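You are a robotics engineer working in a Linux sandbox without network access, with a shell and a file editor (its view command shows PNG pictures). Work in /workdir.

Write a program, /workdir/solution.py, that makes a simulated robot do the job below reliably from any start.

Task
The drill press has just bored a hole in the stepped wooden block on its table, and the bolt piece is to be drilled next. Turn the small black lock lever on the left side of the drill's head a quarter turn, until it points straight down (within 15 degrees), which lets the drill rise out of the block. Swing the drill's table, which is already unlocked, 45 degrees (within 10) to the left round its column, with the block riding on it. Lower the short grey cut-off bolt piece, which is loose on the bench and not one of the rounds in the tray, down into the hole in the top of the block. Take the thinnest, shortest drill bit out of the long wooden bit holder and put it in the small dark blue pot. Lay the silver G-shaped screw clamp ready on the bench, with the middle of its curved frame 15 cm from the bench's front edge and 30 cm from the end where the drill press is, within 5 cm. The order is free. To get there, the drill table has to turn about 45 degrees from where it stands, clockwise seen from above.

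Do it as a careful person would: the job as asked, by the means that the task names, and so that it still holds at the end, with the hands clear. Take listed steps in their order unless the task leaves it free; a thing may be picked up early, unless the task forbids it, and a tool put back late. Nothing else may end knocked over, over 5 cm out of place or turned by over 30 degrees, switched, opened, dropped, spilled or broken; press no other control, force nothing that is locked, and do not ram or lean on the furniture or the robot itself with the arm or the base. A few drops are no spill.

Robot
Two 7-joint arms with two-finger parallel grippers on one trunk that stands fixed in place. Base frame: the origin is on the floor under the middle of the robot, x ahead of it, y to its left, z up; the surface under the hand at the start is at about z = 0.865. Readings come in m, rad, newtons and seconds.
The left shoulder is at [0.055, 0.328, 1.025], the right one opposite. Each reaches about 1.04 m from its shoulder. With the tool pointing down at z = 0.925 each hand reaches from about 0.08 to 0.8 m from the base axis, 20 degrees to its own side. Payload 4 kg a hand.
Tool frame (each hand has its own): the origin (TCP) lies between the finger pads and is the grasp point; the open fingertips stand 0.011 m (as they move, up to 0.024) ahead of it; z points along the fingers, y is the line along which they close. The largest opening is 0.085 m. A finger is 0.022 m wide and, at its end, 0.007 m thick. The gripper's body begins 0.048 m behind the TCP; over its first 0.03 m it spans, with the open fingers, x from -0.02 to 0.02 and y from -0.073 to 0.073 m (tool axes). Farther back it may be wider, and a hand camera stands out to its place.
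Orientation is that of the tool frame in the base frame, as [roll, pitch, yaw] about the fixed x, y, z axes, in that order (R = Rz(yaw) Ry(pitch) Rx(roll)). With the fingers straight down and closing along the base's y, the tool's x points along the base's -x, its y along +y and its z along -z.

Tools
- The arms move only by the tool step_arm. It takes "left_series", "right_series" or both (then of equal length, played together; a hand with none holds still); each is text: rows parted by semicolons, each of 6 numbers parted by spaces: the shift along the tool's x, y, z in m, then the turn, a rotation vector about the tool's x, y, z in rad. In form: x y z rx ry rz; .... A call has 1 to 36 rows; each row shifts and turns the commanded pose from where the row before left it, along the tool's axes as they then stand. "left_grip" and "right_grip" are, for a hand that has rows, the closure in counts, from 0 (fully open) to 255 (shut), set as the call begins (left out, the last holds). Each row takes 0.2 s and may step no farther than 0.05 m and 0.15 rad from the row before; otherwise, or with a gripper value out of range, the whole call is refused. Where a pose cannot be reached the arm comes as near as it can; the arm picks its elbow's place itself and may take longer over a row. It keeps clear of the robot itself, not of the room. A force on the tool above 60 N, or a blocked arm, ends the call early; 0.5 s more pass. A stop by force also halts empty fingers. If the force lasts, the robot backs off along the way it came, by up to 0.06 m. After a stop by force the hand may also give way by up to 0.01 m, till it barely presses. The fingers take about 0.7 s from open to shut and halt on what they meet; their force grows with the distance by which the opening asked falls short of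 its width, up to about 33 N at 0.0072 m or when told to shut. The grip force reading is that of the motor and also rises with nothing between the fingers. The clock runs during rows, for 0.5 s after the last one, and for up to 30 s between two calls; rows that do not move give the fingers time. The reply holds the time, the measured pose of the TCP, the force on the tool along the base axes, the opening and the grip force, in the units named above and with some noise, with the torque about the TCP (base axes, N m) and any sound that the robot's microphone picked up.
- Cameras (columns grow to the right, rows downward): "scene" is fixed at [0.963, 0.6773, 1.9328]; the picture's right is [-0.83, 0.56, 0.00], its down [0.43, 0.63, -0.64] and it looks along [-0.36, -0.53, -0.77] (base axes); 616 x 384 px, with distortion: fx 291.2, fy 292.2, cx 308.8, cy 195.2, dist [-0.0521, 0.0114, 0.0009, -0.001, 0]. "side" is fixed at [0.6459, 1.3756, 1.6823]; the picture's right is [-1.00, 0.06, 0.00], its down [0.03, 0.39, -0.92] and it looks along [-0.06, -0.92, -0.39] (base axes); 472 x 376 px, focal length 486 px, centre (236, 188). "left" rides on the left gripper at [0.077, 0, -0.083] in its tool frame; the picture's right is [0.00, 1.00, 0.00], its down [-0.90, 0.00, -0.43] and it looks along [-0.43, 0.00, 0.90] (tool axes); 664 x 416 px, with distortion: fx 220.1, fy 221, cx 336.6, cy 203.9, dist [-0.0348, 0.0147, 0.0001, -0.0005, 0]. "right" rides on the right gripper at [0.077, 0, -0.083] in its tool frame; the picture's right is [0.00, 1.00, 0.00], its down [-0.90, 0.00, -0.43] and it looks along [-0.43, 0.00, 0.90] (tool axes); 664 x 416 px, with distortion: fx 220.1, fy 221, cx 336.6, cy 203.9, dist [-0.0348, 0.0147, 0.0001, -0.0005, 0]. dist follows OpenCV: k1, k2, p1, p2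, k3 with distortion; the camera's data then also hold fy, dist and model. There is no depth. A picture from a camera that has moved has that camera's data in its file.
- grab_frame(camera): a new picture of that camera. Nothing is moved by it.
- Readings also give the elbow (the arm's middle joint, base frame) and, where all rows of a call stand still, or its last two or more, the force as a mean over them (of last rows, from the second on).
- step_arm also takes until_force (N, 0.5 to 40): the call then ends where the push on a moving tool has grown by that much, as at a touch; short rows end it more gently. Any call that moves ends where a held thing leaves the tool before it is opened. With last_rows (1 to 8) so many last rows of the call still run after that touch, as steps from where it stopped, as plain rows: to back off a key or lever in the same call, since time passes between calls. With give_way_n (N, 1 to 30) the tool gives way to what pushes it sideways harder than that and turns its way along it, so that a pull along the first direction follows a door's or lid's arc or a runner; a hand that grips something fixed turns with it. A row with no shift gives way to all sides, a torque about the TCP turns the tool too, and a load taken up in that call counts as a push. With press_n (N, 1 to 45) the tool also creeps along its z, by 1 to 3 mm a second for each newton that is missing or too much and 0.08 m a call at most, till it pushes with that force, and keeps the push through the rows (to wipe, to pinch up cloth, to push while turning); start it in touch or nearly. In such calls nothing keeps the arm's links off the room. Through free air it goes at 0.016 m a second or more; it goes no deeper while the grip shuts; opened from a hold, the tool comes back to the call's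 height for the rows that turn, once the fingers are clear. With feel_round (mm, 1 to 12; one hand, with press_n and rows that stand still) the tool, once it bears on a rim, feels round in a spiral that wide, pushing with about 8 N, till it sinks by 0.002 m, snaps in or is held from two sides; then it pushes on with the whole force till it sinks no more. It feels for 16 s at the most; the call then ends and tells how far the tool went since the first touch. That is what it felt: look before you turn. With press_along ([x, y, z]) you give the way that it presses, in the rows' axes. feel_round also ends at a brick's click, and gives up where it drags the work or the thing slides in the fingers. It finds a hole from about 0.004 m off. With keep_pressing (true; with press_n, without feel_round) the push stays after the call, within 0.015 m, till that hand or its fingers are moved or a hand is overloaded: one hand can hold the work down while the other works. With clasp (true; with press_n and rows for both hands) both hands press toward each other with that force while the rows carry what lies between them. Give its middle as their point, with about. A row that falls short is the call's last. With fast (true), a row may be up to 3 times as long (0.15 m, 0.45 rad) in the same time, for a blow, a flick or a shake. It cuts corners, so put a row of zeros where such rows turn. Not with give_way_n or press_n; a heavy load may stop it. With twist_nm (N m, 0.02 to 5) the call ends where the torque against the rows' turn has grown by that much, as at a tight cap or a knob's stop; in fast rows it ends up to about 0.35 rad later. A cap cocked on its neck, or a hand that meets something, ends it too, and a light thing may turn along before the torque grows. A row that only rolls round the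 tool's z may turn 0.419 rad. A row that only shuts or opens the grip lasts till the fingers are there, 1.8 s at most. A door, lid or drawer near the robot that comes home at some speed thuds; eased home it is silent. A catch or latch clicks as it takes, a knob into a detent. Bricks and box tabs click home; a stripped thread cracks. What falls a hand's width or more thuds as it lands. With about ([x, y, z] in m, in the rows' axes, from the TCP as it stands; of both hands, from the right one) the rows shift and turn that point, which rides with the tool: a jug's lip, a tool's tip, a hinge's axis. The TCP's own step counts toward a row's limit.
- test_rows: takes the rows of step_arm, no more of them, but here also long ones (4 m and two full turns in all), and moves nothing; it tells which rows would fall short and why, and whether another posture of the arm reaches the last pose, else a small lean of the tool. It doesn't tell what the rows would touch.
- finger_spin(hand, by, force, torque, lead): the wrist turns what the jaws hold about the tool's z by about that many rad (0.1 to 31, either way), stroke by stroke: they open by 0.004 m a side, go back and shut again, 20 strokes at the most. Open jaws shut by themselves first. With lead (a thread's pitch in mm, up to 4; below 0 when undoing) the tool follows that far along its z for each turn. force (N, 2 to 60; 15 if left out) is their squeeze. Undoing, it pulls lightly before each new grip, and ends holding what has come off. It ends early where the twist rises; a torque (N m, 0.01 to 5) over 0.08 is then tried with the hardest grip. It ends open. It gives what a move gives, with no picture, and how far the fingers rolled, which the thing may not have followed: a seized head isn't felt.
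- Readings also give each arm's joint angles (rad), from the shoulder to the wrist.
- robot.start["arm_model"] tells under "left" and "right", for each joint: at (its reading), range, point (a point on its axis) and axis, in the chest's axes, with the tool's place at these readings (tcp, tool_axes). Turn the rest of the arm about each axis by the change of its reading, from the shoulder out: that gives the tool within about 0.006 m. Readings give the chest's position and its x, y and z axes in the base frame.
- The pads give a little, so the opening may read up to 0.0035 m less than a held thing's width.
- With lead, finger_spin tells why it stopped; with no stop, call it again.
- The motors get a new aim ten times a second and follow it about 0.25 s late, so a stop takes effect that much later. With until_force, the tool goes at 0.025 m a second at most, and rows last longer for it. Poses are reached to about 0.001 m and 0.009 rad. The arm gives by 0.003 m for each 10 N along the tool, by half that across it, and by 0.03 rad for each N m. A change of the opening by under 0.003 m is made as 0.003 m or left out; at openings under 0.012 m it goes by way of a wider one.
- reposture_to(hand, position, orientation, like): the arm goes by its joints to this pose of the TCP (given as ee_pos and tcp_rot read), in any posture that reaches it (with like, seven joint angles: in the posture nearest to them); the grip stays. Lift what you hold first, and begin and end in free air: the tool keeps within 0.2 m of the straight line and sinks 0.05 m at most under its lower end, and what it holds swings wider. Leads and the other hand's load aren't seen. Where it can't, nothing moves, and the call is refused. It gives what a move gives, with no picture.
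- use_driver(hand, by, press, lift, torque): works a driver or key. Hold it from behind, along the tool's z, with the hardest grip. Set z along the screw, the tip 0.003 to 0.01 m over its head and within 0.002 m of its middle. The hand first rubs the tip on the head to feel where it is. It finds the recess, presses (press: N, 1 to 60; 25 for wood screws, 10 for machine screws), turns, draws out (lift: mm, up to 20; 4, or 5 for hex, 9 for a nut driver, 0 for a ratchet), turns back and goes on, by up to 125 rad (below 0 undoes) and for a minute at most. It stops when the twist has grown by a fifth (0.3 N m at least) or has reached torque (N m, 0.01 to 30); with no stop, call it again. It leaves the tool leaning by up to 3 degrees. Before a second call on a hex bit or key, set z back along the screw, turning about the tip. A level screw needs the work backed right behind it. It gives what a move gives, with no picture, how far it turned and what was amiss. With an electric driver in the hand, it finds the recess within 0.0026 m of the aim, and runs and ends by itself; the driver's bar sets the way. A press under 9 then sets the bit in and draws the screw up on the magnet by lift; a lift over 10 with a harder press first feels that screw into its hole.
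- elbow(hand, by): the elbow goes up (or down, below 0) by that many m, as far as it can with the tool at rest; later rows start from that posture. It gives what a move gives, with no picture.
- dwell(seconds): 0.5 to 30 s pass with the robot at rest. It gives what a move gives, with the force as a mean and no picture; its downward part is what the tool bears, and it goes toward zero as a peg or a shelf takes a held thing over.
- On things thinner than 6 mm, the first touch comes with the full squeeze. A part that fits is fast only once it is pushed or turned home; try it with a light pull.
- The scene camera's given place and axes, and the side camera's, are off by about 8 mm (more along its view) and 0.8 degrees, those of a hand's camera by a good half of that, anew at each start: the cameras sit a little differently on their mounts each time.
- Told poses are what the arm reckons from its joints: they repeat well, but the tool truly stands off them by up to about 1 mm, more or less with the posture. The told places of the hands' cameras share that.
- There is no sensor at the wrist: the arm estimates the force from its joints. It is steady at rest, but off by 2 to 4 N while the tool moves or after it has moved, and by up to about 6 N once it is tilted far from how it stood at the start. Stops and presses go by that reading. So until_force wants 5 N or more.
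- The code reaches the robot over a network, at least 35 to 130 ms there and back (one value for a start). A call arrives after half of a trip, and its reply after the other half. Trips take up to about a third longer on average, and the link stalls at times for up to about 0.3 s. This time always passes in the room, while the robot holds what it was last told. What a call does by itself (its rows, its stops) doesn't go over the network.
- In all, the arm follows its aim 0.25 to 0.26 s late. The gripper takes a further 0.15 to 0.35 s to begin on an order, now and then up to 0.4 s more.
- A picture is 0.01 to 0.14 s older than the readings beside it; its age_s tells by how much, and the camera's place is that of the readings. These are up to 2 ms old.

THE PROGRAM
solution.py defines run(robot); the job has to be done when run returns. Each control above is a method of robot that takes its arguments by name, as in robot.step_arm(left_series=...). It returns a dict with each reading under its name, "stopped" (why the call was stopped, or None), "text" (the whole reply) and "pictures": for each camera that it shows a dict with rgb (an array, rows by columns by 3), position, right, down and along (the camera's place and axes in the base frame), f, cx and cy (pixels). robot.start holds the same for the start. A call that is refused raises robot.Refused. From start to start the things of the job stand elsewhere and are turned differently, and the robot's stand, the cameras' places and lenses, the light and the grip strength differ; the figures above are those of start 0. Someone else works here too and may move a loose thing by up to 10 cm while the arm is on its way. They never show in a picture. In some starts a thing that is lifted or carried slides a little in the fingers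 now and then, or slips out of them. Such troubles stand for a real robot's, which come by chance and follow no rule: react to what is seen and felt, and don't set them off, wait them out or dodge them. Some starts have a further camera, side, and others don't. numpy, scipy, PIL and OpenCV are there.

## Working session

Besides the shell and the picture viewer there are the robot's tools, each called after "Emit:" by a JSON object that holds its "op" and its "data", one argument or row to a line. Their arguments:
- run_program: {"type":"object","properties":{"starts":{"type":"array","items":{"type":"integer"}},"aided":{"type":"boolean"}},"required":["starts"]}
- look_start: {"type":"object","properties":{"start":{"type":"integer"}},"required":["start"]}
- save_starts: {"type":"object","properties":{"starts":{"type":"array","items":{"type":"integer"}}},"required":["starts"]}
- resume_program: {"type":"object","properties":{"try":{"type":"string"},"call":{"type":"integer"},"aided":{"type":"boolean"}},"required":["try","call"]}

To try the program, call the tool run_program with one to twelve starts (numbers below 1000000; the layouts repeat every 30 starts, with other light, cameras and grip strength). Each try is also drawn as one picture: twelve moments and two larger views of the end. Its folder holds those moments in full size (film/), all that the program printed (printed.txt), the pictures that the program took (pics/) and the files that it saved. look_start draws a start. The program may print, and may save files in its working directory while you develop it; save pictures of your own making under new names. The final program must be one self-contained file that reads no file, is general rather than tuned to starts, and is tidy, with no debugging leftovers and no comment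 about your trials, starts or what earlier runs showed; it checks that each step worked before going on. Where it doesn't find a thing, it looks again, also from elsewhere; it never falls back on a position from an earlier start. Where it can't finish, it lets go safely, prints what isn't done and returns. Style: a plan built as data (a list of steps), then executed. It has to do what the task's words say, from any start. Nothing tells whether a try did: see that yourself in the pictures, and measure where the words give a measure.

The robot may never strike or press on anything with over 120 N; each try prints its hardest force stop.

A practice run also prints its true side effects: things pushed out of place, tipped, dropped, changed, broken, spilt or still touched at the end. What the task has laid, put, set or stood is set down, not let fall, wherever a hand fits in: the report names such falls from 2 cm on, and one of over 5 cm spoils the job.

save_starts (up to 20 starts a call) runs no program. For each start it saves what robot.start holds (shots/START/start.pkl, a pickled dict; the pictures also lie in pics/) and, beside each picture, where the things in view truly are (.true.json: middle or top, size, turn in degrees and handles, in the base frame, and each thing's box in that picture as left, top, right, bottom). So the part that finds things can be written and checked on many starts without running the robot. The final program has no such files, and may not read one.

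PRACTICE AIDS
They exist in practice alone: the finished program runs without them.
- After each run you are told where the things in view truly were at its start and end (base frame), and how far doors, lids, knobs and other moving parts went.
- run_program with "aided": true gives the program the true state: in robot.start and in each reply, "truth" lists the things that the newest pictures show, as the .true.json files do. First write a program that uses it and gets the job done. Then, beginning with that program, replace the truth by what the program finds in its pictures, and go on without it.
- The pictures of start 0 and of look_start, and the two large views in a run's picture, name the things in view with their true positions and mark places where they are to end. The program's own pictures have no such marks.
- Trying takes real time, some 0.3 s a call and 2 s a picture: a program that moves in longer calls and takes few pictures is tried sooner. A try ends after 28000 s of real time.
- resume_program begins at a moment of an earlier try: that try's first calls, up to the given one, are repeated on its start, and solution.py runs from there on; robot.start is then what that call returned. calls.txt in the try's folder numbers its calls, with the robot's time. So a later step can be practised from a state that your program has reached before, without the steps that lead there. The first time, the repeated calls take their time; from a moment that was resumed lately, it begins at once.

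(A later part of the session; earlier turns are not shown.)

View /workdir/v.png

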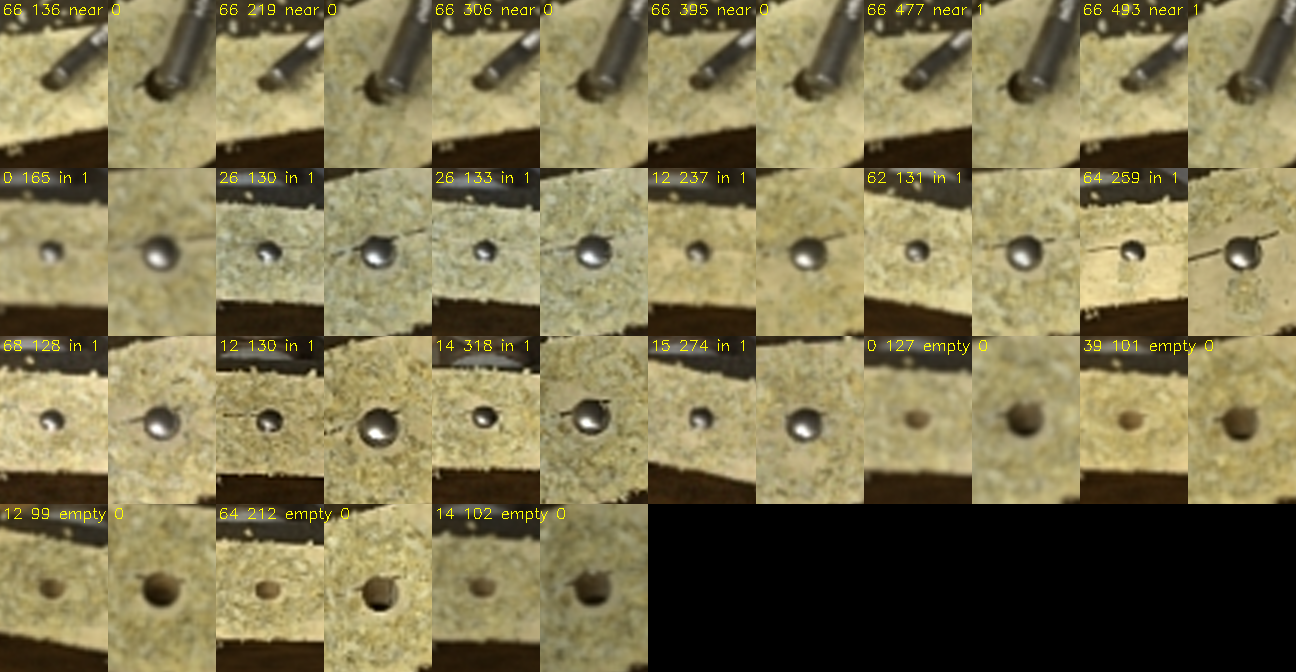

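```bash
cd /workdir && ls && wc -l p?_*.py p?.py 2>/dev/null; cat build.sh; cat t42.py
```

```text
__pycache__
build.sh
dev.py
driver.py
drops.json
dv.py
e1.py
ed.py
exp1.py
exp2.py
exp3.py
exp4.py
exp5.py
exp6.py
fake.py
holes.pkl
kin.py
mont.py
old
p0_head.py
p1_arm.py
p2_cell.py
p3_cam.py
p4_fit.py
p5_things.py
p6_scene.py
p7_job.py
p8_plan.py
picks.pkl
pics
pots.pkl
rep.py
runs
rv.py
sh.py
shots
solution.py
start0
t1.py
t10.py
t11.py
t12.py
t13.py
t14.py
t15.py
t16.py
t17.py
t18.py
t19.py
t2.py
t20.py
t21.py
t22.py
t23.py
t24.py
t25.py
t26.py
t27.py
t28.py
t28b.py
t29.py
t3.py
t30.py
t31.py
t32.py
t33.py
t34.py
t35.py
t36.py
t37.py
t38.py
t39.py
t4.py
t40.py
t41.py
t42.py
t5.py
t6.py
t7.py
t8.py
t9.py
tables.pkl
tr.py
v
v.png
zoom.py
   200 p0_head.py
   431 p1_arm.py
    72 p2_cell.py
   204 p3_cam.py
   182 p4_fit.py
   187 p5_things.py
   289 p6_scene.py
   345 p7_job.py
    48 p8_plan.py
  1958 total
#!/bin/sh
cd /workdir && cat p0_head.py p1_arm.py p2_cell.py p3_cam.py p4_fit.py p5_things.py p6_scene.py p7_job.py p8_plan.py > solution.py
from dv import *
def tables():
    if os.path.exists('tables.pkl'): return pickle.load(open('tables.pkl','rb'))
    out=[]
    for d in sorted(glob.glob('runs/01[6-9]*')+glob.glob('runs/02[01]*')+glob.glob('runs/034*')+glob.glob('runs/04[12]*')):
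        if not os.path.exists(d+'/shots.pkl'): continue
        run=d[5:]; S=load(run); num=lambda s:int(s.tag.split()[0]); L=open(d+'/log.txt').read().split('\n')
        for a,b in zip(S,S[1:]):
            if a.tag.split()[1]!=b.tag.split()[1] or num(b)-num(a)>6 or not b.truth or not a.tag.endswith('see_table'): continue
            ls=[l for l in L if l.startswith('[%d '%num(b)) and 'note block' in l]
            if not ls: continue
            w=ls[-1].split('note block [')[1].split(']'); f=Frame(np.array(w[0].split(),float),float(w[1].split()[0]))
            t=b.truth.get('cut-off bolt piece') or a.truth.get('cut-off bolt piece'); near=t and norm(np.array(t['centre'])-f.origin)<0.06
            state='empty' if not near else 'in' if t['centre'][2]<1.025 and norm((t['centre']-f.origin)[:2])<0.005 else 'near'
            if not t and 'see_bolt' in a.tag: state='in?'
            for s in(a,b): m=Mount(); m.error,m.wood=s.mount.error.copy(),s.mount.wood; s.mount=m
            out.append((run,num(b),state,[a,b],f))
    pickle.dump(out,open('tables.pkl','wb')); return out
if __name__=='__main__':
    T=tables(); ims=[]; import collections; print(collections.Counter(t[2] for t in T))
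    pick=[t for t in T if t[2]=='near'][:6]+[t for t in T if t[2].startswith('in')][::2][:12]+[t for t in T if t[2]=='empty'][::8][:6]
    for run,c,st,sh,f in pick:
        im=np.hstack([crop(bgr(s,3),s,f.origin,3,36,56) for s in sh]); cv2.putText(im,'%s %d %s %d'%(run[9:],c,st,shows_bolt(sh,f)),(2,14),0,.5,(0,255,255),1); ims.append(im)
    ims+=[ims[0]*0]*(24-len(ims)); cv2.imwrite('v.png',np.vstack([np.hstack(ims[i:i+6]) for i in(0,6,12,18)]))
```

```bash
cd /workdir && cat p6_scene.py
```

```text
# ---------------------------------------------------------------- looking

SURVEY = {  # for each hand: the place looked at in the bench's frame, distance, azimuth and pitch
    "left": (((0.42, 0.65, 0), 0.45, 0, 75), ((0.25, 0.45, 0), 0.33, -30, 85), ((0.62, 0.42, 0), 0.38, -20, 60),
             ((0.62, 0.70, 0), 0.36, 5, 60)),
    "right": (((0.28, 0.25, 0), 0.40, 15, 75), ((0.22, 0.42, 0), 0.33, 45, 80), ((0.47, 0.14, 0.05), 0.34, -35, 55))}
SWEEP = corners((0.15, 0.40, 0.65), (0.25, 0.50, 0.75), (0,))


class Scene:
    """Where the things on the bench are, which of that is unsure, and the ways to see them."""

    def __init__(self, robot):
        self.cell = Cell(robot)
        self.at, self.unsure, self.inside = {}, set(), set()
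        self.surveys, self.before = [], {}
        self.lever_angle, self.drill_is_up = 0.0, False

    def note(self, name, frame):
        """Keep where a thing is, so that the arms stay clear of it."""
        self.at[name] = frame
        self.cell.room[name] = KINDS[name][1].solids(frame) if frame.fallen else SHAPES[name](frame)

    def note_taking(self, name):
        """Keep where a thing is taken from, and the pictures so far, which show what else lies about."""
        self.before[name] = self.at[name].origin, [shot for arm in self.cell.arms.values() for shot in arm.mount.shots]

    def solids(self, *names):
        return [solid for name in names for solid in self.cell.room.get(name, ())]

    def know(self, name):
        """Where a thing is; if that is unsure, it is looked for first."""
        if name in self.unsure:
            getattr(self, f"see_{name}", partial(self.seek, name))()
            self.unsure.discard(name)
        return self.at[name]

    def find_bench(self):
        """Find the bench's corner by the drill, from where the hands stand or else from over the front edge."""
        shots = [arm.look() for arm in self.cell.arms.values()]
        for y in (None, -0.45, -0.2):
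            if y:
                self.cell.room["bench"] = [Solid(Frame(np.zeros(3)), (0.2, -2, 0), (2, 2, BENCH_HEIGHT + 0.1)),
                                           Solid(Frame(np.zeros(3)), (0.5, -2, 0), (2, 2, 2))]
                shots.append(self.cell.arms["right"].observe(vantages(np.array([0.25, y, BENCH_HEIGHT]), 0.45, 90, 85)))
            surplus, bench = BENCH.candidates(shots, np.array([0.3, -0.4, BENCH_HEIGHT]), (0.2, 0.45), 1)[0]
            if surplus > 0:
                self.at["bench"], self.surveys = bench, shots
                self.cell.room.update(bench_room(bench), head=[Solid(bench, (0.32, -0.1, 0), (0.9, 0.25, 1))],
                                      holder=[Solid(bench, (0.6, 0.4, 0), (0.9, 1.0, 0.15))])
                return
        raise Trouble("the bench's corner is not to be seen")

    def survey(self):
        """Look the bench over with both hands, and note the drill and the loose things roughly."""
        bench = self.at["bench"]
        for hand, views in SURVEY.items():
            arm = self.cell.use(self.cell.arms[hand])
            for target, *view in views:
                with suppress(NoWay):
                    self.surveys.append(arm.observe(vantages(bench.to_base(target), *view)))
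        bench = self.at["bench"] = fit(self.surveys, bench, (0.005, 0.005, 0, 1), pattern=BENCH.pattern)[1]
        self.cell.room.update(bench_room(bench))
        surplus, drill = DRILL.candidates(self.surveys, bench.to_base((0.55, 0.15, 0)), (0.25, 0.2), 2, bench.yaw)[0]
        if surplus < 0:
            raise Trouble("the drill press is not to be seen")
        self.note("drill", drill)
        self.note("table", drill)
        self.note_head(drill)
        self.note_block_under_drill()
        for name in ("holder", "clamp", "pot", "bolt"):
            self.note(name, self.sightings(name, self.surveys, *self.whole_bench())[0][1])
        self.note("bit", self.at["holder"].moved((0, 0, BIT_FOOT)))
        self.unsure |= {"head", "bit", "clamp", "pot", "bolt"}

    def whole_bench(self):
        half = np.array(BENCH_SIZE) / 2
        return self.at["bench"].to_base((*half, 0)), half

    def ledges(self):
        """The solids on top of which a thing may land instead of on the bench, with their names."""
        return [("drill", self.cell.room["drill"][0]), ("table", self.cell.room["table"][0]),
                *(("block", solid) for solid in self.cell.room["block"])]

    def ground_under(self, point):
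        tops = [solid.top for _, solid in self.ledges() if solid.distance(at_height(point, solid.top)) < 1e-6]
        return at_height(point, max([BENCH_HEIGHT] + [top for top in tops if top < point[2] + 0.015]))

    def doubt(self, name, frame):
        """How much speaks against a sighting: it is on no surface or in another thing, or lay there before this fell."""
        place = frame.origin
        others = self.solids("drill", "block", *({"holder", "clamp", "pot"} - self.unsure - {name}) & set(self.at))
        if norm(self.ground_under(place) - place) > 0.001 or any(solid.distance(place + 0.005 * UP) < 0.001 for solid in others):
            return 1.0
        kind = KINDS[name][frame.fallen]
        taken_from, shots = self.before.get(name, (place, ()))
        return 0.5 * presence(shots, *kind.solids(frame)) if isinstance(kind, SmallRod) and norm(place - taken_from) > 0.03 else 0.0

    def sightings(self, name, shots, middle, reach):
        """Where a loose thing may be, the likeliest first, each with how sure that is."""
        kinds = [kind for kind in KINDS[name] if kind.pattern and (name in self.before or not kind.fallen)]
        areas = [(at_height(middle, BENCH_HEIGHT), reach)]
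        if len(KINDS[name]) > 1 and name in self.before:
            areas += [(at_height(solid.middle, solid.top), 0.14) for _, solid in self.ledges()
                      if solid.distance(at_height(middle, solid.top)) < np.max(reach)]
        count = 2 if name in ("holder", "clamp") or np.max(reach) < 0.05 else 8
        found = [pair for kind, area in product(kinds, areas) for pair in kind.candidates(shots, *area, count)]
        return sorted(((surplus - self.doubt(name, frame), frame) for surplus, frame in found), key=lambda pair: -pair[0])

    def views_of(self, target, distance=0.27, pitch=68, aside=22):
        """Two close pictures of a place, from the side of the nearer shoulder."""
        shoulder = min((arm.shoulder for arm in self.cell.arms.values()), key=lambda point: norm(point - target))
        azimuth = bearing(target - shoulder)
        return self.cell.observe(*(vantages(target, distance, azimuth + side * aside, pitch) for side in (1, -1)))

    def suggestions(self, name):
        """Places to look for a loose thing, and from how steeply above and how far aside to look: where it
        last was, then what old and new pictures of the whole bench suggest."""
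        last = self.at[name].origin
        yield last, 68, 22
        yield at_height(last, BENCH_HEIGHT), 48, 40
        for fresh in (False, True):
            if fresh:
                self.surveys = self.cell.observe(*(vantages(spot, 0.3, 0, 70) for spot in self.at["bench"].to_base(SWEEP)))
            if fresh or name not in self.before:
                yield from [(frame.origin, 68, 22) for _, frame in self.sightings(name, self.surveys, *self.whole_bench())[:3]]

    def seek(self, name):
        """Find a loose thing from close by; give the pictures that show it."""
        for place, *view in self.suggestions(name):
            with suppress(NoWay):
                shots = self.views_of(place + 0.02 * UP, 0.27, *view)
                for reach in (0.02, 0.17):
                    surplus, frame = self.sightings(name, shots, place, reach)[0]
                    if surplus > 0.05 * (reach < 0.05):
                        self.note(name, frame)
                        return shots
        raise Trouble(f"the {name} is not to be seen")

    def is_still_there(self, name, arm):
        """Whether the hand that has come to a thing sees it in its place; notes what it sees."""
        frame = KINDS[name][self.at[name].fallen].recheck(arm.look(), self.at[name])
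        if frame:
            self.note(name, frame)
        else:
            self.unsure.add(name)
        return bool(frame)

    def bare_spots(self, near):
        """Places where the bench is bare and clear of the drill's table, the nearest first."""
        spots = lattice(near - 0.3, near + 0.3, 0.03, BENCH_HEIGHT).reshape(-1, 3)
        around = spots[:, None] + np.vstack([circle(0.015, 0, 6), circle(0.04, 0)])
        good = evidence(self.surveys, "wood", around).mean(1) > 0.85
        good &= self.at["bench"].to_local(spots)[:, :2].min(1) > 0.12
        for solid in self.solids("drill", "wall", "holder", "pot", "clamp"):
            good &= solid.distance(spots) > 0.07
        good &= norm((spots - self.at["drill"].origin)[:, :2]) > 0.3
        return sorted(spots[good], key=lambda spot: norm(spot - near))

    # ------------------------------------------------------------ the drill press

    def note_head(self, frame):
        """Note the head and its lever by a frame at the column's foot that is turned like the head."""
        self.note("head", frame.moved(-COLUMN_FROM_LEVER))
        self.cell.room["lever"] = lock_lever(self.at["head"], self.lever_angle)

    def note_block_under_drill(self):
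        quill = self.at["head"].to_base(QUILL_FROM_LEVER)
        self.note("block", Frame(at_height(quill, BENCH_HEIGHT + BLOCK_TOP), self.at["table"].yaw))

    def see_head(self):
        """Measure the head's place, the lever's angle and the chuck's height."""
        head = self.at["head"]
        shots = self.cell.observe(*(vantages(head.to_base((0, -0.01, -0.02)), distance, head.yaw + azimuth, pitch, 0.5)
                                    for distance, azimuth, pitch in ((0.26, -52, 14), (0.22, -80, 22))))
        heads = [self.at["drill"].moved(yaw=yaw).moved(-COLUMN_FROM_LEVER) for yaw in range(-15, 16)]
        head = max(heads, key=lambda frame: sharpness(shots, drill_head(frame)))
        score, head = fit(shots, head, (0.002, 0.003, 0.001, 1), drill_head(head))
        if score < 0.35:
            raise Trouble("the drill's head is not to be made out")
        self.lever_angle = max(range(-20, 101, 2), key=lambda a: sharpness(shots, lock_lever(head, a), drill_head(head)))
        self.note_head(head.moved(COLUMN_FROM_LEVER))
        self.drill_is_up = collar_height(shots[0], head) > -0.07
        if not self.drill_is_up:
            self.note_block_under_drill()

    def table_angle(self):
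        return self.at["drill"].yaw - self.at["table"].yaw

    def note_table(self, angle):
        """Note the table at this angle, with the block riding on it."""
        old, new, riding = self.at["table"], self.at["drill"].moved(yaw=-angle), self.at["block"]
        self.note("block", new.moved(old.to_local(riding.origin), riding.yaw - old.yaw))
        self.note("table", new)

    @contextmanager
    def table_imagined_at(self, angle):
        true_angle = self.table_angle()
        self.note_table(angle)
        try:
            yield
        finally:
            self.note_table(true_angle)

    def see_table(self):
        """Measure the table's angle and the place of the block on it; give the pictures."""
        azimuth = self.at["table"].yaw / 2 - 30
        shots = self.cell.observe(*(vantages(self.at["block"].origin, distance, azimuth + aside, pitch, 0.6)
                                    for distance, aside, pitch in ((0.24, 10, 50), (0.17, -10, 72))))
        drill, screens = self.at["drill"], self.solids("head")
        self.note_table(max(range(-6, 66), key=lambda a: sharpness(shots, drill_table(drill.moved(yaw=-a)), screens)))
        frame = self.at["block"]
        for spread in (0.008, 0.002):
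            score, frame = fit(shots, frame, (spread, spread, 0, 400 * spread), block(frame), screens=screens)
        if score < 0.35:
            raise Trouble("the block is not to be made out on the table")
        self.note("block", frame)
        return shots

    # ------------------------------------------------------------ the bolt piece and the drill bit

    def see_hole(self, shot):
        """Measure the block's place by its hole, in a close picture from above."""
        self.note("block", fit([shot], self.at["block"], (0.006, 0.006, 0, 2), block(self.at["block"]), HOLE)[1])

    def see_bolt(self):
        """Find the bolt; if it was let go over the block, it may be in the hole."""
        if norm(self.at["bolt"].origin - self.at["block"].origin) < 0.04 and shows_bolt(self.see_table(), self.at["block"]):
            self.inside.add("bolt")
        else:
            self.seek("bolt")

    def see_holder(self):
        """Measure the holder, and tell its thin end from the other by the bits that stand in it; give the pictures."""
        shots = self.views_of(self.at["holder"].to_base((0, -0.136, 0.04)), 0.26, 48)
        frame = self.sightings("holder", shots, self.at["holder"].to_base((0, -0.136, 0)), 0.2)[0][1]
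        fits = [fit(shots, end, (0.003, 0.003, 0, 1), holder(end)) for end in (frame, frame.moved((0, -0.272, 0), 180))]
        score, frame = max(fits, key=lambda pair: pair[0])
        if score < 0.22:
            raise Trouble("the bit holder is not to be made out")
        self.note("holder", frame)
        return shots

    def see_bit(self):
        """Find the thinnest bit: in the pot if it was let go near that, else in the holder or lying about."""
        if self.at["bit"].fallen and norm(self.at["bit"].origin - self.at["pot"].origin) < 0.08:
            shots = self.seek("pot")
            if shows_bit(shots, self.at["pot"]) or shows_bit(self.views_of(self.at["pot"].origin, 0.22, 80, 50), self.at["pot"]):
                return self.inside.add("bit")
        shots = self.see_holder()
        slot = self.at["holder"].moved((0, 0, BIT_FOOT))
        if sharpness(shots, BIT.solids(slot)[:1]) > 0.14:
            self.note("bit", slot)
        else:
            self.seek("bit")


def collar_height(shot, head):
    """Height of the chuck's black collar over the lever's pivot."""
    axis = head.to_base(QUILL_FROM_LEVER)
    heights = np.arange(-0.115, -0.045, 0.001)
    face = 0.02 * heading(bearing(shot.place - axis) + np.linspace(-45, 45, 9))
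    light = np.median(shot.sample(shot.light, axis + heights[:, None, None] * UP + face)[0], 1)
    return float(heights[ndimage.uniform_filter1d(light, 15).argmin()])


def shows_bolt(shots, block):
    """Whether the bolt's shiny top fills the block's hole, and nothing stands up from there."""
    top, above = block.to_base(disc(0.003, 0.002, 0.001)), block.to_base(disc(0.002, 0.016, 0.001))
    shine = [shot.sample(shot.steel, top)[0].mean() + np.ptp(shot.sample(shot.light, top)[0]) / 2 for shot in shots]
    return np.mean(shine) > 1.1 and min(shot.sample(shot.odd, above)[0].mean() for shot in shots) < 0.6


def shows_bit(shots, pot):
    """Whether a thin dark streak lies over that part of the pot's floor which shows through its mouth."""
    floor = pot.to_base(disc(0.019, POT_FLOOR, 0.0007))
    for shot in shots:
        dark, seen = shot.sample(shot.dark_lines, floor)
        seen &= norm((shot.on_level(shot.project(floor), pot.origin[2] + POT_HEIGHT) - pot.origin)[:, :2]) < 0.02
        if np.sort(dark * seen)[-20:].mean() > 0.4:
            return True
    return False


def is_over_pot(shot, pot):
    """Whether no bench shows, between or beside the fingers, where the pot's mouth should be."""
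    return shot.sample(shot.wood, pot.to_base(disc(0.019, POT_HEIGHT, 0.0007)))[0].mean() < 0.025
```

```bash
cd /workdir && cat p7_job.py p8_plan.py
```

```text
# ---------------------------------------------------------------- the job

TABLE_TURN = 45.0
CLAMP_GOAL = (0.15, 0.30, 0.0)
CLAMP_MIDDLE = np.array([0.012, 0.0, 0.0])
APPROACH, LIFT = 0.07, 0.045
POTTING = Limits(0.017, ("pot", "bench", "clutter"))
SLACK = 0.022  # how much wider than a thing the fingers open to take it
LEVER_WIDTH = 0.0145

# The bolt fits its hole more closely than the arm can aim. So it is dipped in leaning, swept from side to side, and
# stood up while it draws the light block along by the hole's far wall. Each row tells where the lowest edge of its
# foot is from the hole's mouth (toward the lean, aside and up, in mm), and the lean in degrees. The first row lies
# on the block's top, where the height is felt.
HOOKING = ((12, 0, 0, 18), (11, 0, 2.5, 18), (1.5, 0, 2, 18), (1.5, 0, -2, 18), (2.5, 2, -2, 18), (4, -2, -2, 18),
           (5, 1, -2, 18), (6.5, 0, -2, 18), (10, 0, -2, 8), (12, 0, -2.3, 0), (12.5, 0, -3.5, -2), (12.5, 0, -9.5, 0))


def grasp_poses(hold, frame):
    return [hold.pose(frame.to_base(foot), frame.yaw + azimuth, tilt) for foot, azimuth, tilt, _ in hold.grasps]


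def setting(frames, hold):
    """The ways to set a held thing down at one of these frames, the first by preference, and their limits."""
    ways = [Way([raised(pose, LIFT), pose], 0.3 * k, frame) for k, frame in enumerate(frames) for pose in grasp_poses(hold, frame)]
    return ways, Limits(hold.width, (hold.name, "bench", "clutter", "holder"), hold)


class Job(Scene):
    """The steps of the job, and what tells that each of them is done."""

    def __init__(self, robot):
        super().__init__(robot)
        self.reachable_bolt = None

    # ------------------------------------------------------------ taking and setting down

    def taking(self, hold, margin=0.004, onward=()):
        """The ways to take a thing from where it is, and their limits."""
        frame = self.at[hold.name]
        ways = [Way([backed(pose, APPROACH), pose, raised(pose, LIFT)], hold.cost + hold.grasps[k][3], k)
                for k, pose in enumerate(grasp_poses(hold, frame))]
        under = [name for name, solid in self.ledges() if solid.distance(frame.origin) < 0.002]
        return ways, Limits(hold.width + SLACK, (hold.name, "bench", "clutter", *under), margin=margin, onward=onward)

    def best_hold(self, name, later, margin=0.004):
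        """The arm and the hold that suit best both the taking of a thing and its later move, or None."""
        return self.cell.cheapest({hold: [self.taking(hold, margin), later(hold)] for hold in HOLDS[name][self.at[name].fallen]})

    def pick(self, name, later):
        """Take a loose thing in a posture that suits its later move, and lift it; give the arm that holds it."""
        self.know(name)
        arm, hold = self.best_hold(name, later) or (None, None)
        if not arm:
            self.unsure.add(name)
            raise NoWay(f"neither arm finds a clear way to the {name}")
        self.cell.use(arm).grip(hold.width + SLACK)
        onward = [pose for _, way, _ in arm.rank(*later(hold))[:1] for pose in (arm.detours(way.poses[0])[3], *way.poses)]
        way = arm.reach(*self.taking(hold, onward=onward))
        if not self.is_still_there(name, arm):
            raise Trouble(f"the {name} is no longer where it was seen")
        if name not in self.before:
            self.note_taking(name)
        there = arm.feel(grasp_poses(hold, self.at[name])[way.note], 9) < 0.004 and self.is_still_there(name, arm)
        seen_foot = (self.at[name].to_base(hold.grasps[way.note][0]) - arm.place) @ arm.axes
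        self.unsure.add(name)
        if not (there and 0.6 * hold.width < arm.grip(0) + 0.001 < 1.2 * hold.width + 0.002):
            arm.grip(hold.width + SLACK)
            arm.glide(way.poses[0], pace=0.015, contact=True)
            raise Trouble(f"the {name} did not come between the fingers")
        del self.cell.room[name]
        self.note_taking(name)
        arm.hold = replace(hold, foot=np.array([seen_foot[0], hold.foot[1], seen_foot[2]]))
        arm.shift(LIFT * UP, pace=0.006)
        return arm

    def let_go(self, arm, *way_out):
        """Open the fingers, and take them off the thing through these poses, or else upward."""
        hold, arm.hold = arm.hold, None
        arm.grip(hold.width + 0.014)
        arm.glide(*way_out or [raised((arm.place, arm.axes), LIFT)], pace=0.015, contact=True)

    def set_down(self, arm, frames):
        """Set what an arm holds down at one of these frames."""
        name = arm.hold.name
        way = arm.reach(*setting(frames, arm.hold))
        if arm.feel(raised(way.poses[1], 0.006), 9) < 0.003:
            arm.feel(raised(way.poses[1], -0.001), 9, 0.001)
        self.note(name, way.note)
        self.let_go(arm)

    def spots_for(self, name):
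        """Bare places for a thing, in easy reach before the drill."""
        drill = self.at["drill"]
        near = drill.origin + (0.6 if name == "bit" else 0.33) * heading(drill.yaw + (125 if name == "bit" else 150))
        spots = [replace(self.at[name], origin=spot) for spot in self.bare_spots(near)[:4]]
        if not spots:
            raise Trouble(f"there is no bare spot for the {name}")
        return spots

    def bring_nearer(self, name):
        spots = self.spots_for(name)
        self.set_down(self.pick(name, partial(setting, spots)), spots)

    def recover(self):
        """After trouble: set down what a hand still holds, and note where a thing has slipped out."""
        for arm in self.cell.arms.values():
            name = arm.hold and arm.hold.name
            with suppress(Trouble):
                if name and not arm.has_slipped:
                    self.set_down(arm, [self.at[name]] if name == "clamp" else self.spots_for(name))
            with suppress(Trouble):
                if arm.hold and not arm.has_slipped:
                    arm.feel(raised((arm.place, arm.axes), BENCH_HEIGHT - arm.foot[2]), 9)
            if arm.hold:
                self.note(name, Frame(self.ground_under(arm.foot), self.at[name].yaw, fallen=name != "clamp"))
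                self.let_go(arm)

    def clear_hands(self):
        for arm in self.cell.arms.values():
            self.cell.park(arm)

    def hands_are_clear(self):
        return len(self.cell.parked) == len(HANDS)

    # ------------------------------------------------------------ the lock lever

    def lever_pose(self, angle, fingers, side):
        """The pose, with the fingers along this line, that holds the lever's handle at this angle below level."""
        along = self.at["head"].moved(yaw=180, lean=90 + angle)
        closing = side * unit(np.cross(along.axes[:, 2], fingers))
        return backed((along.to_base((0, 0, 0.046)), np.stack([np.cross(closing, fingers), closing, fingers], 1)), 0.012)

    def turning(self):
        """The ways to take the lever by its handle and turn it down, and their limits."""
        ways = []
        for slant, pitch, side in product((0, 12, 24, 36), (0, 12, -12), (1, -1)):
            grasp = aim(self.at["head"].yaw - 90 + slant, pitch)[:, 2], side
            poses = [self.lever_pose(angle, *grasp) for angle in np.linspace(self.lever_angle, 95, 5)]
            ways.append(Way([backed(poses[0], 0.06), *poses, backed(poses[-1], 0.05)], (slant + abs(pitch)) / 25, grasp))
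        return ways, Limits(LEVER_WIDTH + SLACK, ("lever",))

    def turn_lever(self):
        head = self.know("head")
        if self.lever_is_down():
            return
        arm = self.cell.choose(self.turning())
        arm.grip(LEVER_WIDTH + SLACK)
        way = arm.reach(*self.turning())
        self.unsure.add("head")
        lag = np.zeros(3)
        held = arm.feel(way.poses[1], 12) < 0.004 and abs(arm.grip(0) - LEVER_WIDTH) < 0.005
        for _ in range(4 * held):
            x, _, z = head.to_local(arm.place + 0.012 * arm.axes[:, 2])
            self.lever_angle = np.degrees(np.arctan2(-z, -x))
            if self.lever_angle > 85:
                break
            poses = [self.lever_pose(angle, *way.note) for angle in np.linspace(self.lever_angle, 95, 8)[1:]]
            lag = lag + poses[-1][0] - arm.place if arm.glide(*poses, pace=0.012, contact=True) else np.zeros(3)
        arm.shift(-lag)
        arm.grip(LEVER_WIDTH + SLACK)
        self.note_head(head.moved(COLUMN_FROM_LEVER))
        arm.shift(-0.06 * arm.axes[:, 2])
        self.know("head")

    def lever_is_down(self):
        return "head" not in self.unsure and self.lever_angle >= 82 and self.drill_is_up

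    # ------------------------------------------------------------ the table

    def pushing(self, goal):
        """The ways to push the table's edge round to this angle with shut fingers, and their limits."""
        start, drill = self.table_angle(), self.at["drill"]
        side, ways = (-1 if goal > start else 1), []
        for slant, follow, pitch in product((15, 0, 30, -15), (0.8, 0.4), (35, 50)):
            poses = []
            for angle in np.linspace(start + 5 * side, goal, 8):
                axes = aim(drill.yaw - start - side * slant - follow * (angle - start), pitch)
                poses.append(backed((drill.moved(yaw=-angle).to_base((-0.198, 0.094 * side, 0.116)), axes), 0.016))
            ways.append(Way([backed(poses[0], APPROACH), *poses], abs(slant - 15) / 30 + (0.8 - follow), side))
        return ways, Limits(0, ("table",))

    def push_table(self, goal):
        self.know("table")
        if abs(self.table_angle() - goal) < 4:
            return
        arm = self.cell.choose(self.pushing(goal))
        arm.grip(0)
        way = arm.reach(*self.pushing(goal))
        self.unsure.add("table")
        if arm.feel(way.poses[1], 12) < 0.004:
            arm.glide(*way.poses[2:], pace=0.005, until_force=40, contact=True)
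            nearest = np.argmin([norm(place - arm.place) for place, _ in way.poses[1:]])
            self.note_table(np.linspace(self.table_angle(), goal, len(way.poses) - 1)[nearest])
            arm.shift(0.012 * way.note * self.at["table"].axes[:, 1])
        arm.shift(-APPROACH * arm.axes[:, 2])
        self.know("table")

    def swing_table(self):
        self.push_table(TABLE_TURN)

    def table_is_swung(self):
        return "table" in self.at.keys() - self.unsure and abs(self.table_angle() - TABLE_TURN) < 5

    # ------------------------------------------------------------ the bolt piece

    def hooking(self, hold, azimuth):
        """The poses of HOOKING for a hand with this hold and azimuth."""
        lean = Frame(self.at["block"].origin, azimuth + 180 * (hold.pitch > 30))
        side = np.round(heading(lean.yaw) @ heading(azimuth))
        by_edge = replace(hold, foot=hold.foot + side * BOLT_RADIUS * heading(0) @ aim(0, hold.pitch))
        return [by_edge.pose(lean.to_base(np.array(edge) / 1000), azimuth, side * tilt) for *edge, tilt in HOOKING]

    def inserting(self, hold):
        """The ways to lower the held bolt into the block's hole from where the hand sees that, and their limits."""
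        ways = []
        for azimuth in range(0, 360, 15) if hold.foot_is_free else ():
            view = self.at["block"].origin + 0.052 * UP - 0.038 * heading(azimuth), aim(azimuth, 50)
            touch, *_, deepest = self.hooking(hold, azimuth)
            ways.append(Way([view, touch, deepest], note=azimuth))
        return ways, Limits(0.025, ("block",), hold)

    def free_bolt(self):
        """See to it that the bolt can be taken to the hole with the table swung; if need be, put it elsewhere."""
        try:
            self.know("bolt")
        except Trouble:
            self.push_table(TABLE_TURN * (self.table_angle() < TABLE_TURN / 2))
            raise
        with self.table_imagined_at(TABLE_TURN):
            if self.bolt_is_in() or self.best_hold("bolt", self.inserting, 0.008):
                self.reachable_bolt = self.at["bolt"]
                return
        if not self.best_hold("bolt", partial(setting, self.spots_for("bolt"))):
            self.push_table(TABLE_TURN * (self.table_angle() < TABLE_TURN / 2))
        self.bring_nearer("bolt")

    def bolt_is_free(self):
        return self.bolt_is_in() or "bolt" in self.at.keys() - self.unsure and self.at["bolt"] is self.reachable_bolt

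    def hook_bolt(self, arm):
        """Try to lower the held bolt into the hole; True if its foot has sunk in."""
        azimuth = arm.reach(*self.inserting(arm.hold)).note
        self.see_hole(arm.look())
        touch, *poses = self.hooking(arm.hold, azimuth)
        arm.glide(raised(touch, 0.006), pace=0.01)
        if not 0.001 < arm.feel(raised(touch, -0.006), 6, 0.002) < 0.011:
            raise Trouble("the bolt does not meet the block where it should")
        poses = [raised(pose, arm.place[2] - touch[0][2]) for pose in poses]
        arm.glide(*poses, pace=0.001, contact=True, until_force=12)
        self.note("block", replace(self.at["block"], origin=at_height(arm.foot, self.at["block"].origin[2])))
        return arm.place[2] - poses[-1][0][2] < 0.004

    def insert_bolt(self):
        arm, block = self.pick("bolt", self.inserting), self.at["block"]
        for _ in range(3):
            if self.hook_bolt(arm):
                arm.shift(at_height(block.origin - arm.foot, 0.001), pace=0.002, until_force=12)
                self.note("block", replace(block, origin=at_height(arm.foot, block.origin[2])))
                self.note("bolt", self.at["block"].moved((0, 0, -0.024)))
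                self.let_go(arm)
                return self.know("bolt")
            arm.shift(0.015 * UP, pace=0.005)
        raise Trouble("the bolt does not go into the hole")

    def bolt_is_in(self):
        return "bolt" in self.inside

    # ------------------------------------------------------------ the drill bit

    def release_way(self, arm, hold, azimuth):
        """The way, with about this azimuth, that brings the held bit deepest into the pot and leaves the hand room."""
        pot, balls = self.at["pot"].origin, hand_balls(POTTING.opening)
        fingers = corners((-0.011, 0.011), (-0.016, 0.016), (0.024, -0.02))
        solids = self.solids("holder", "wall", "clutter", "clamp")

        def judge(changes):
            """Costs of turning the hand and of shifting the bit's foot from the pot's middle, and the hand's poses."""
            axes = turn(changes[:, :3]) @ aim(azimuth, hold.pitch)
            foot, shank = changes[:, 3:] + POT_HEIGHT / 2 * UP, axes @ (UP @ aim(0, hold.pitch))
            place, depth = pot + foot - axes @ hold.foot, np.maximum(POT_HEIGHT - foot[:, 2:], 0)
            aside = np.maximum(norm(foot[:, :2]), norm((foot + depth * shank / shank[:, 2:])[:, :2]))
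            centres, tips = (place[:, None] + local @ np.swapaxes(axes, 1, 2) for local in (balls[:, :3], fingers))
            gap = np.min([solid.distance(centres) - balls[:, 3] for solid in solids], (0, 2))
            slack = arm.chain.slack(place + (depth + 0.005) * UP, axes)
            height = foot[:, 2] - POT_FLOOR
            faults = np.c_[0.0055 - gap, aside - 0.017, 0.004 - slack, 0.007 - height, (0.82 - shank[:, 2]) / 10,
                           pot[2] + POT_HEIGHT + 0.003 - tips[..., 2].min(1)]
            own = np.interp(height, (0, 0.012, 0.034, 0.1), (0, 0.5, 7, 100)) + 40 * aside + norm(changes[:, :3])
            room = 60 * np.maximum(0.025 - gap, 0) + 40 * np.maximum(0.025 - slack, 0)
            return own + 5000 * np.maximum(faults, 0).sum(1), room, place, axes, depth

        best = climb(lambda changes: -sum(judge(changes)[:2]), (0.2, 0.2, 0.1, 0.008, 0.008, 0.015), 22, 200)[0]
        cost, _, place, axes, depth = (part[0] for part in judge(best[None]))
        above = place + (depth + 0.005) * UP, axes
        return Way([backed(raised(above, 0.025), 0.02), above, (place, axes)], cost)

    def potting(self, hold):
        """The ways to lower the held bit into the pot, and their limits."""
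        arm = min(self.cell.arms.values(), key=lambda arm: norm(arm.shoulder - self.at["bit"].origin))
        azimuth = bearing(self.at["pot"].origin - arm.shoulder)
        ways = [self.release_way(arm, hold, azimuth + aside) for aside in (-45, -22, 0, 22, 45) if hold.foot_is_free]
        return ways, replace(POTTING, hold=hold)

    def move_bit(self):
        self.know("pot")
        fallen = self.know("bit").fallen
        if self.bit_is_in():
            return
        if fallen and not self.best_hold("bit", self.potting):
            self.bring_nearer("bit")
        arm, doubted = self.pick("bit", self.potting), None
        for _ in range(4):
            pot = self.know("pot")
            before, above, inside = arm.reach(*self.potting(arm.hold)).poses
            arm.glide(above, pace=0.015)
            seen_twice = doubted and norm(pot.origin - doubted.origin) < 0.005
            if arm.feel(inside, 6) < 0.012 and (seen_twice or is_over_pot(arm.look(), pot)):
                self.let_go(arm, above, before)
                self.note("bit", Frame(pot.origin, fallen=True))
                return self.know("bit")
            arm.glide(above, before, pace=0.01, contact=True)
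            self.unsure.add("pot")
            doubted = pot
        raise Trouble("the bit does not go into the pot")

    def bit_is_in(self):
        return "bit" in self.inside

    # ------------------------------------------------------------ the clamp

    def clamp_goals(self):
        goal = self.at["bench"].to_base(CLAMP_GOAL)
        return [Frame(goal, self.at["clamp"].yaw + aside).moved(-CLAMP_MIDDLE) for aside in (0, 15, -15, 35, -35, 60, -60)]

    def lay_clamp(self):
        self.know("clamp")
        if not self.clamp_is_laid():
            self.set_down(self.pick("clamp", partial(setting, self.clamp_goals())), self.clamp_goals())
            self.know("clamp")

    def clamp_is_laid(self):
        return "clamp" in self.at.keys() - self.unsure and norm(self.at["clamp"].origin - self.clamp_goals()[0].origin) < 0.02


# ---------------------------------------------------------------- the plan

@dataclass(eq=False)
class Step:
    """What is to be done, how, what tells that it is done, which steps come first, and how often it may be tried."""
    name: str
    do: object
    is_done: object
    needs: tuple = ()
    tries: int = 4


def plan(job):
    return [
        Step("find the bench", job.find_bench, lambda: "bench" in job.at, tries=2),
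        Step("find the things", job.survey, lambda: "bolt" in job.at, ("find the bench",), 2),
        Step("turn the lock lever down", job.turn_lever, job.lever_is_down, ("find the things",)),
        Step("have the bolt within reach", job.free_bolt, job.bolt_is_free, ("turn the lock lever down",), 12),
        Step("swing the table", job.swing_table, job.table_is_swung, ("turn the lock lever down",), 6),
        Step("lower the bolt into the hole", job.insert_bolt, job.bolt_is_in, ("swing the table",), 7),
        Step("put the bit in the pot", job.move_bit, job.bit_is_in, ("find the things",), 10),
        Step("lay the clamp ready", job.lay_clamp, job.clamp_is_laid, ("find the things",), 8),
        Step("get the hands clear", job.clear_hands, job.hands_are_clear, ("find the bench",)),
    ]


def execute(steps, recover):
    """Keep doing the first step that is open and may be tried; give the names of those that stay open."""
    while True:
        undone = [step.name for step in steps if not step.is_done()]
        step = next((step for step in steps if step.name in undone and step.tries and not set(step.needs) & set(undone)), None)
        if not step:
            return undone
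        step.tries -= 1
        try:
            step.do()
        except Exception as trouble:
            print(f"{step.name}: {trouble}")
            with suppress(Exception):
                recover()


def run(robot):
    job = Job(robot)
    undone = execute(plan(job), job.recover)
    print(f"Not done: {'; '.join(undone)}." if undone else "The job is done.")
```

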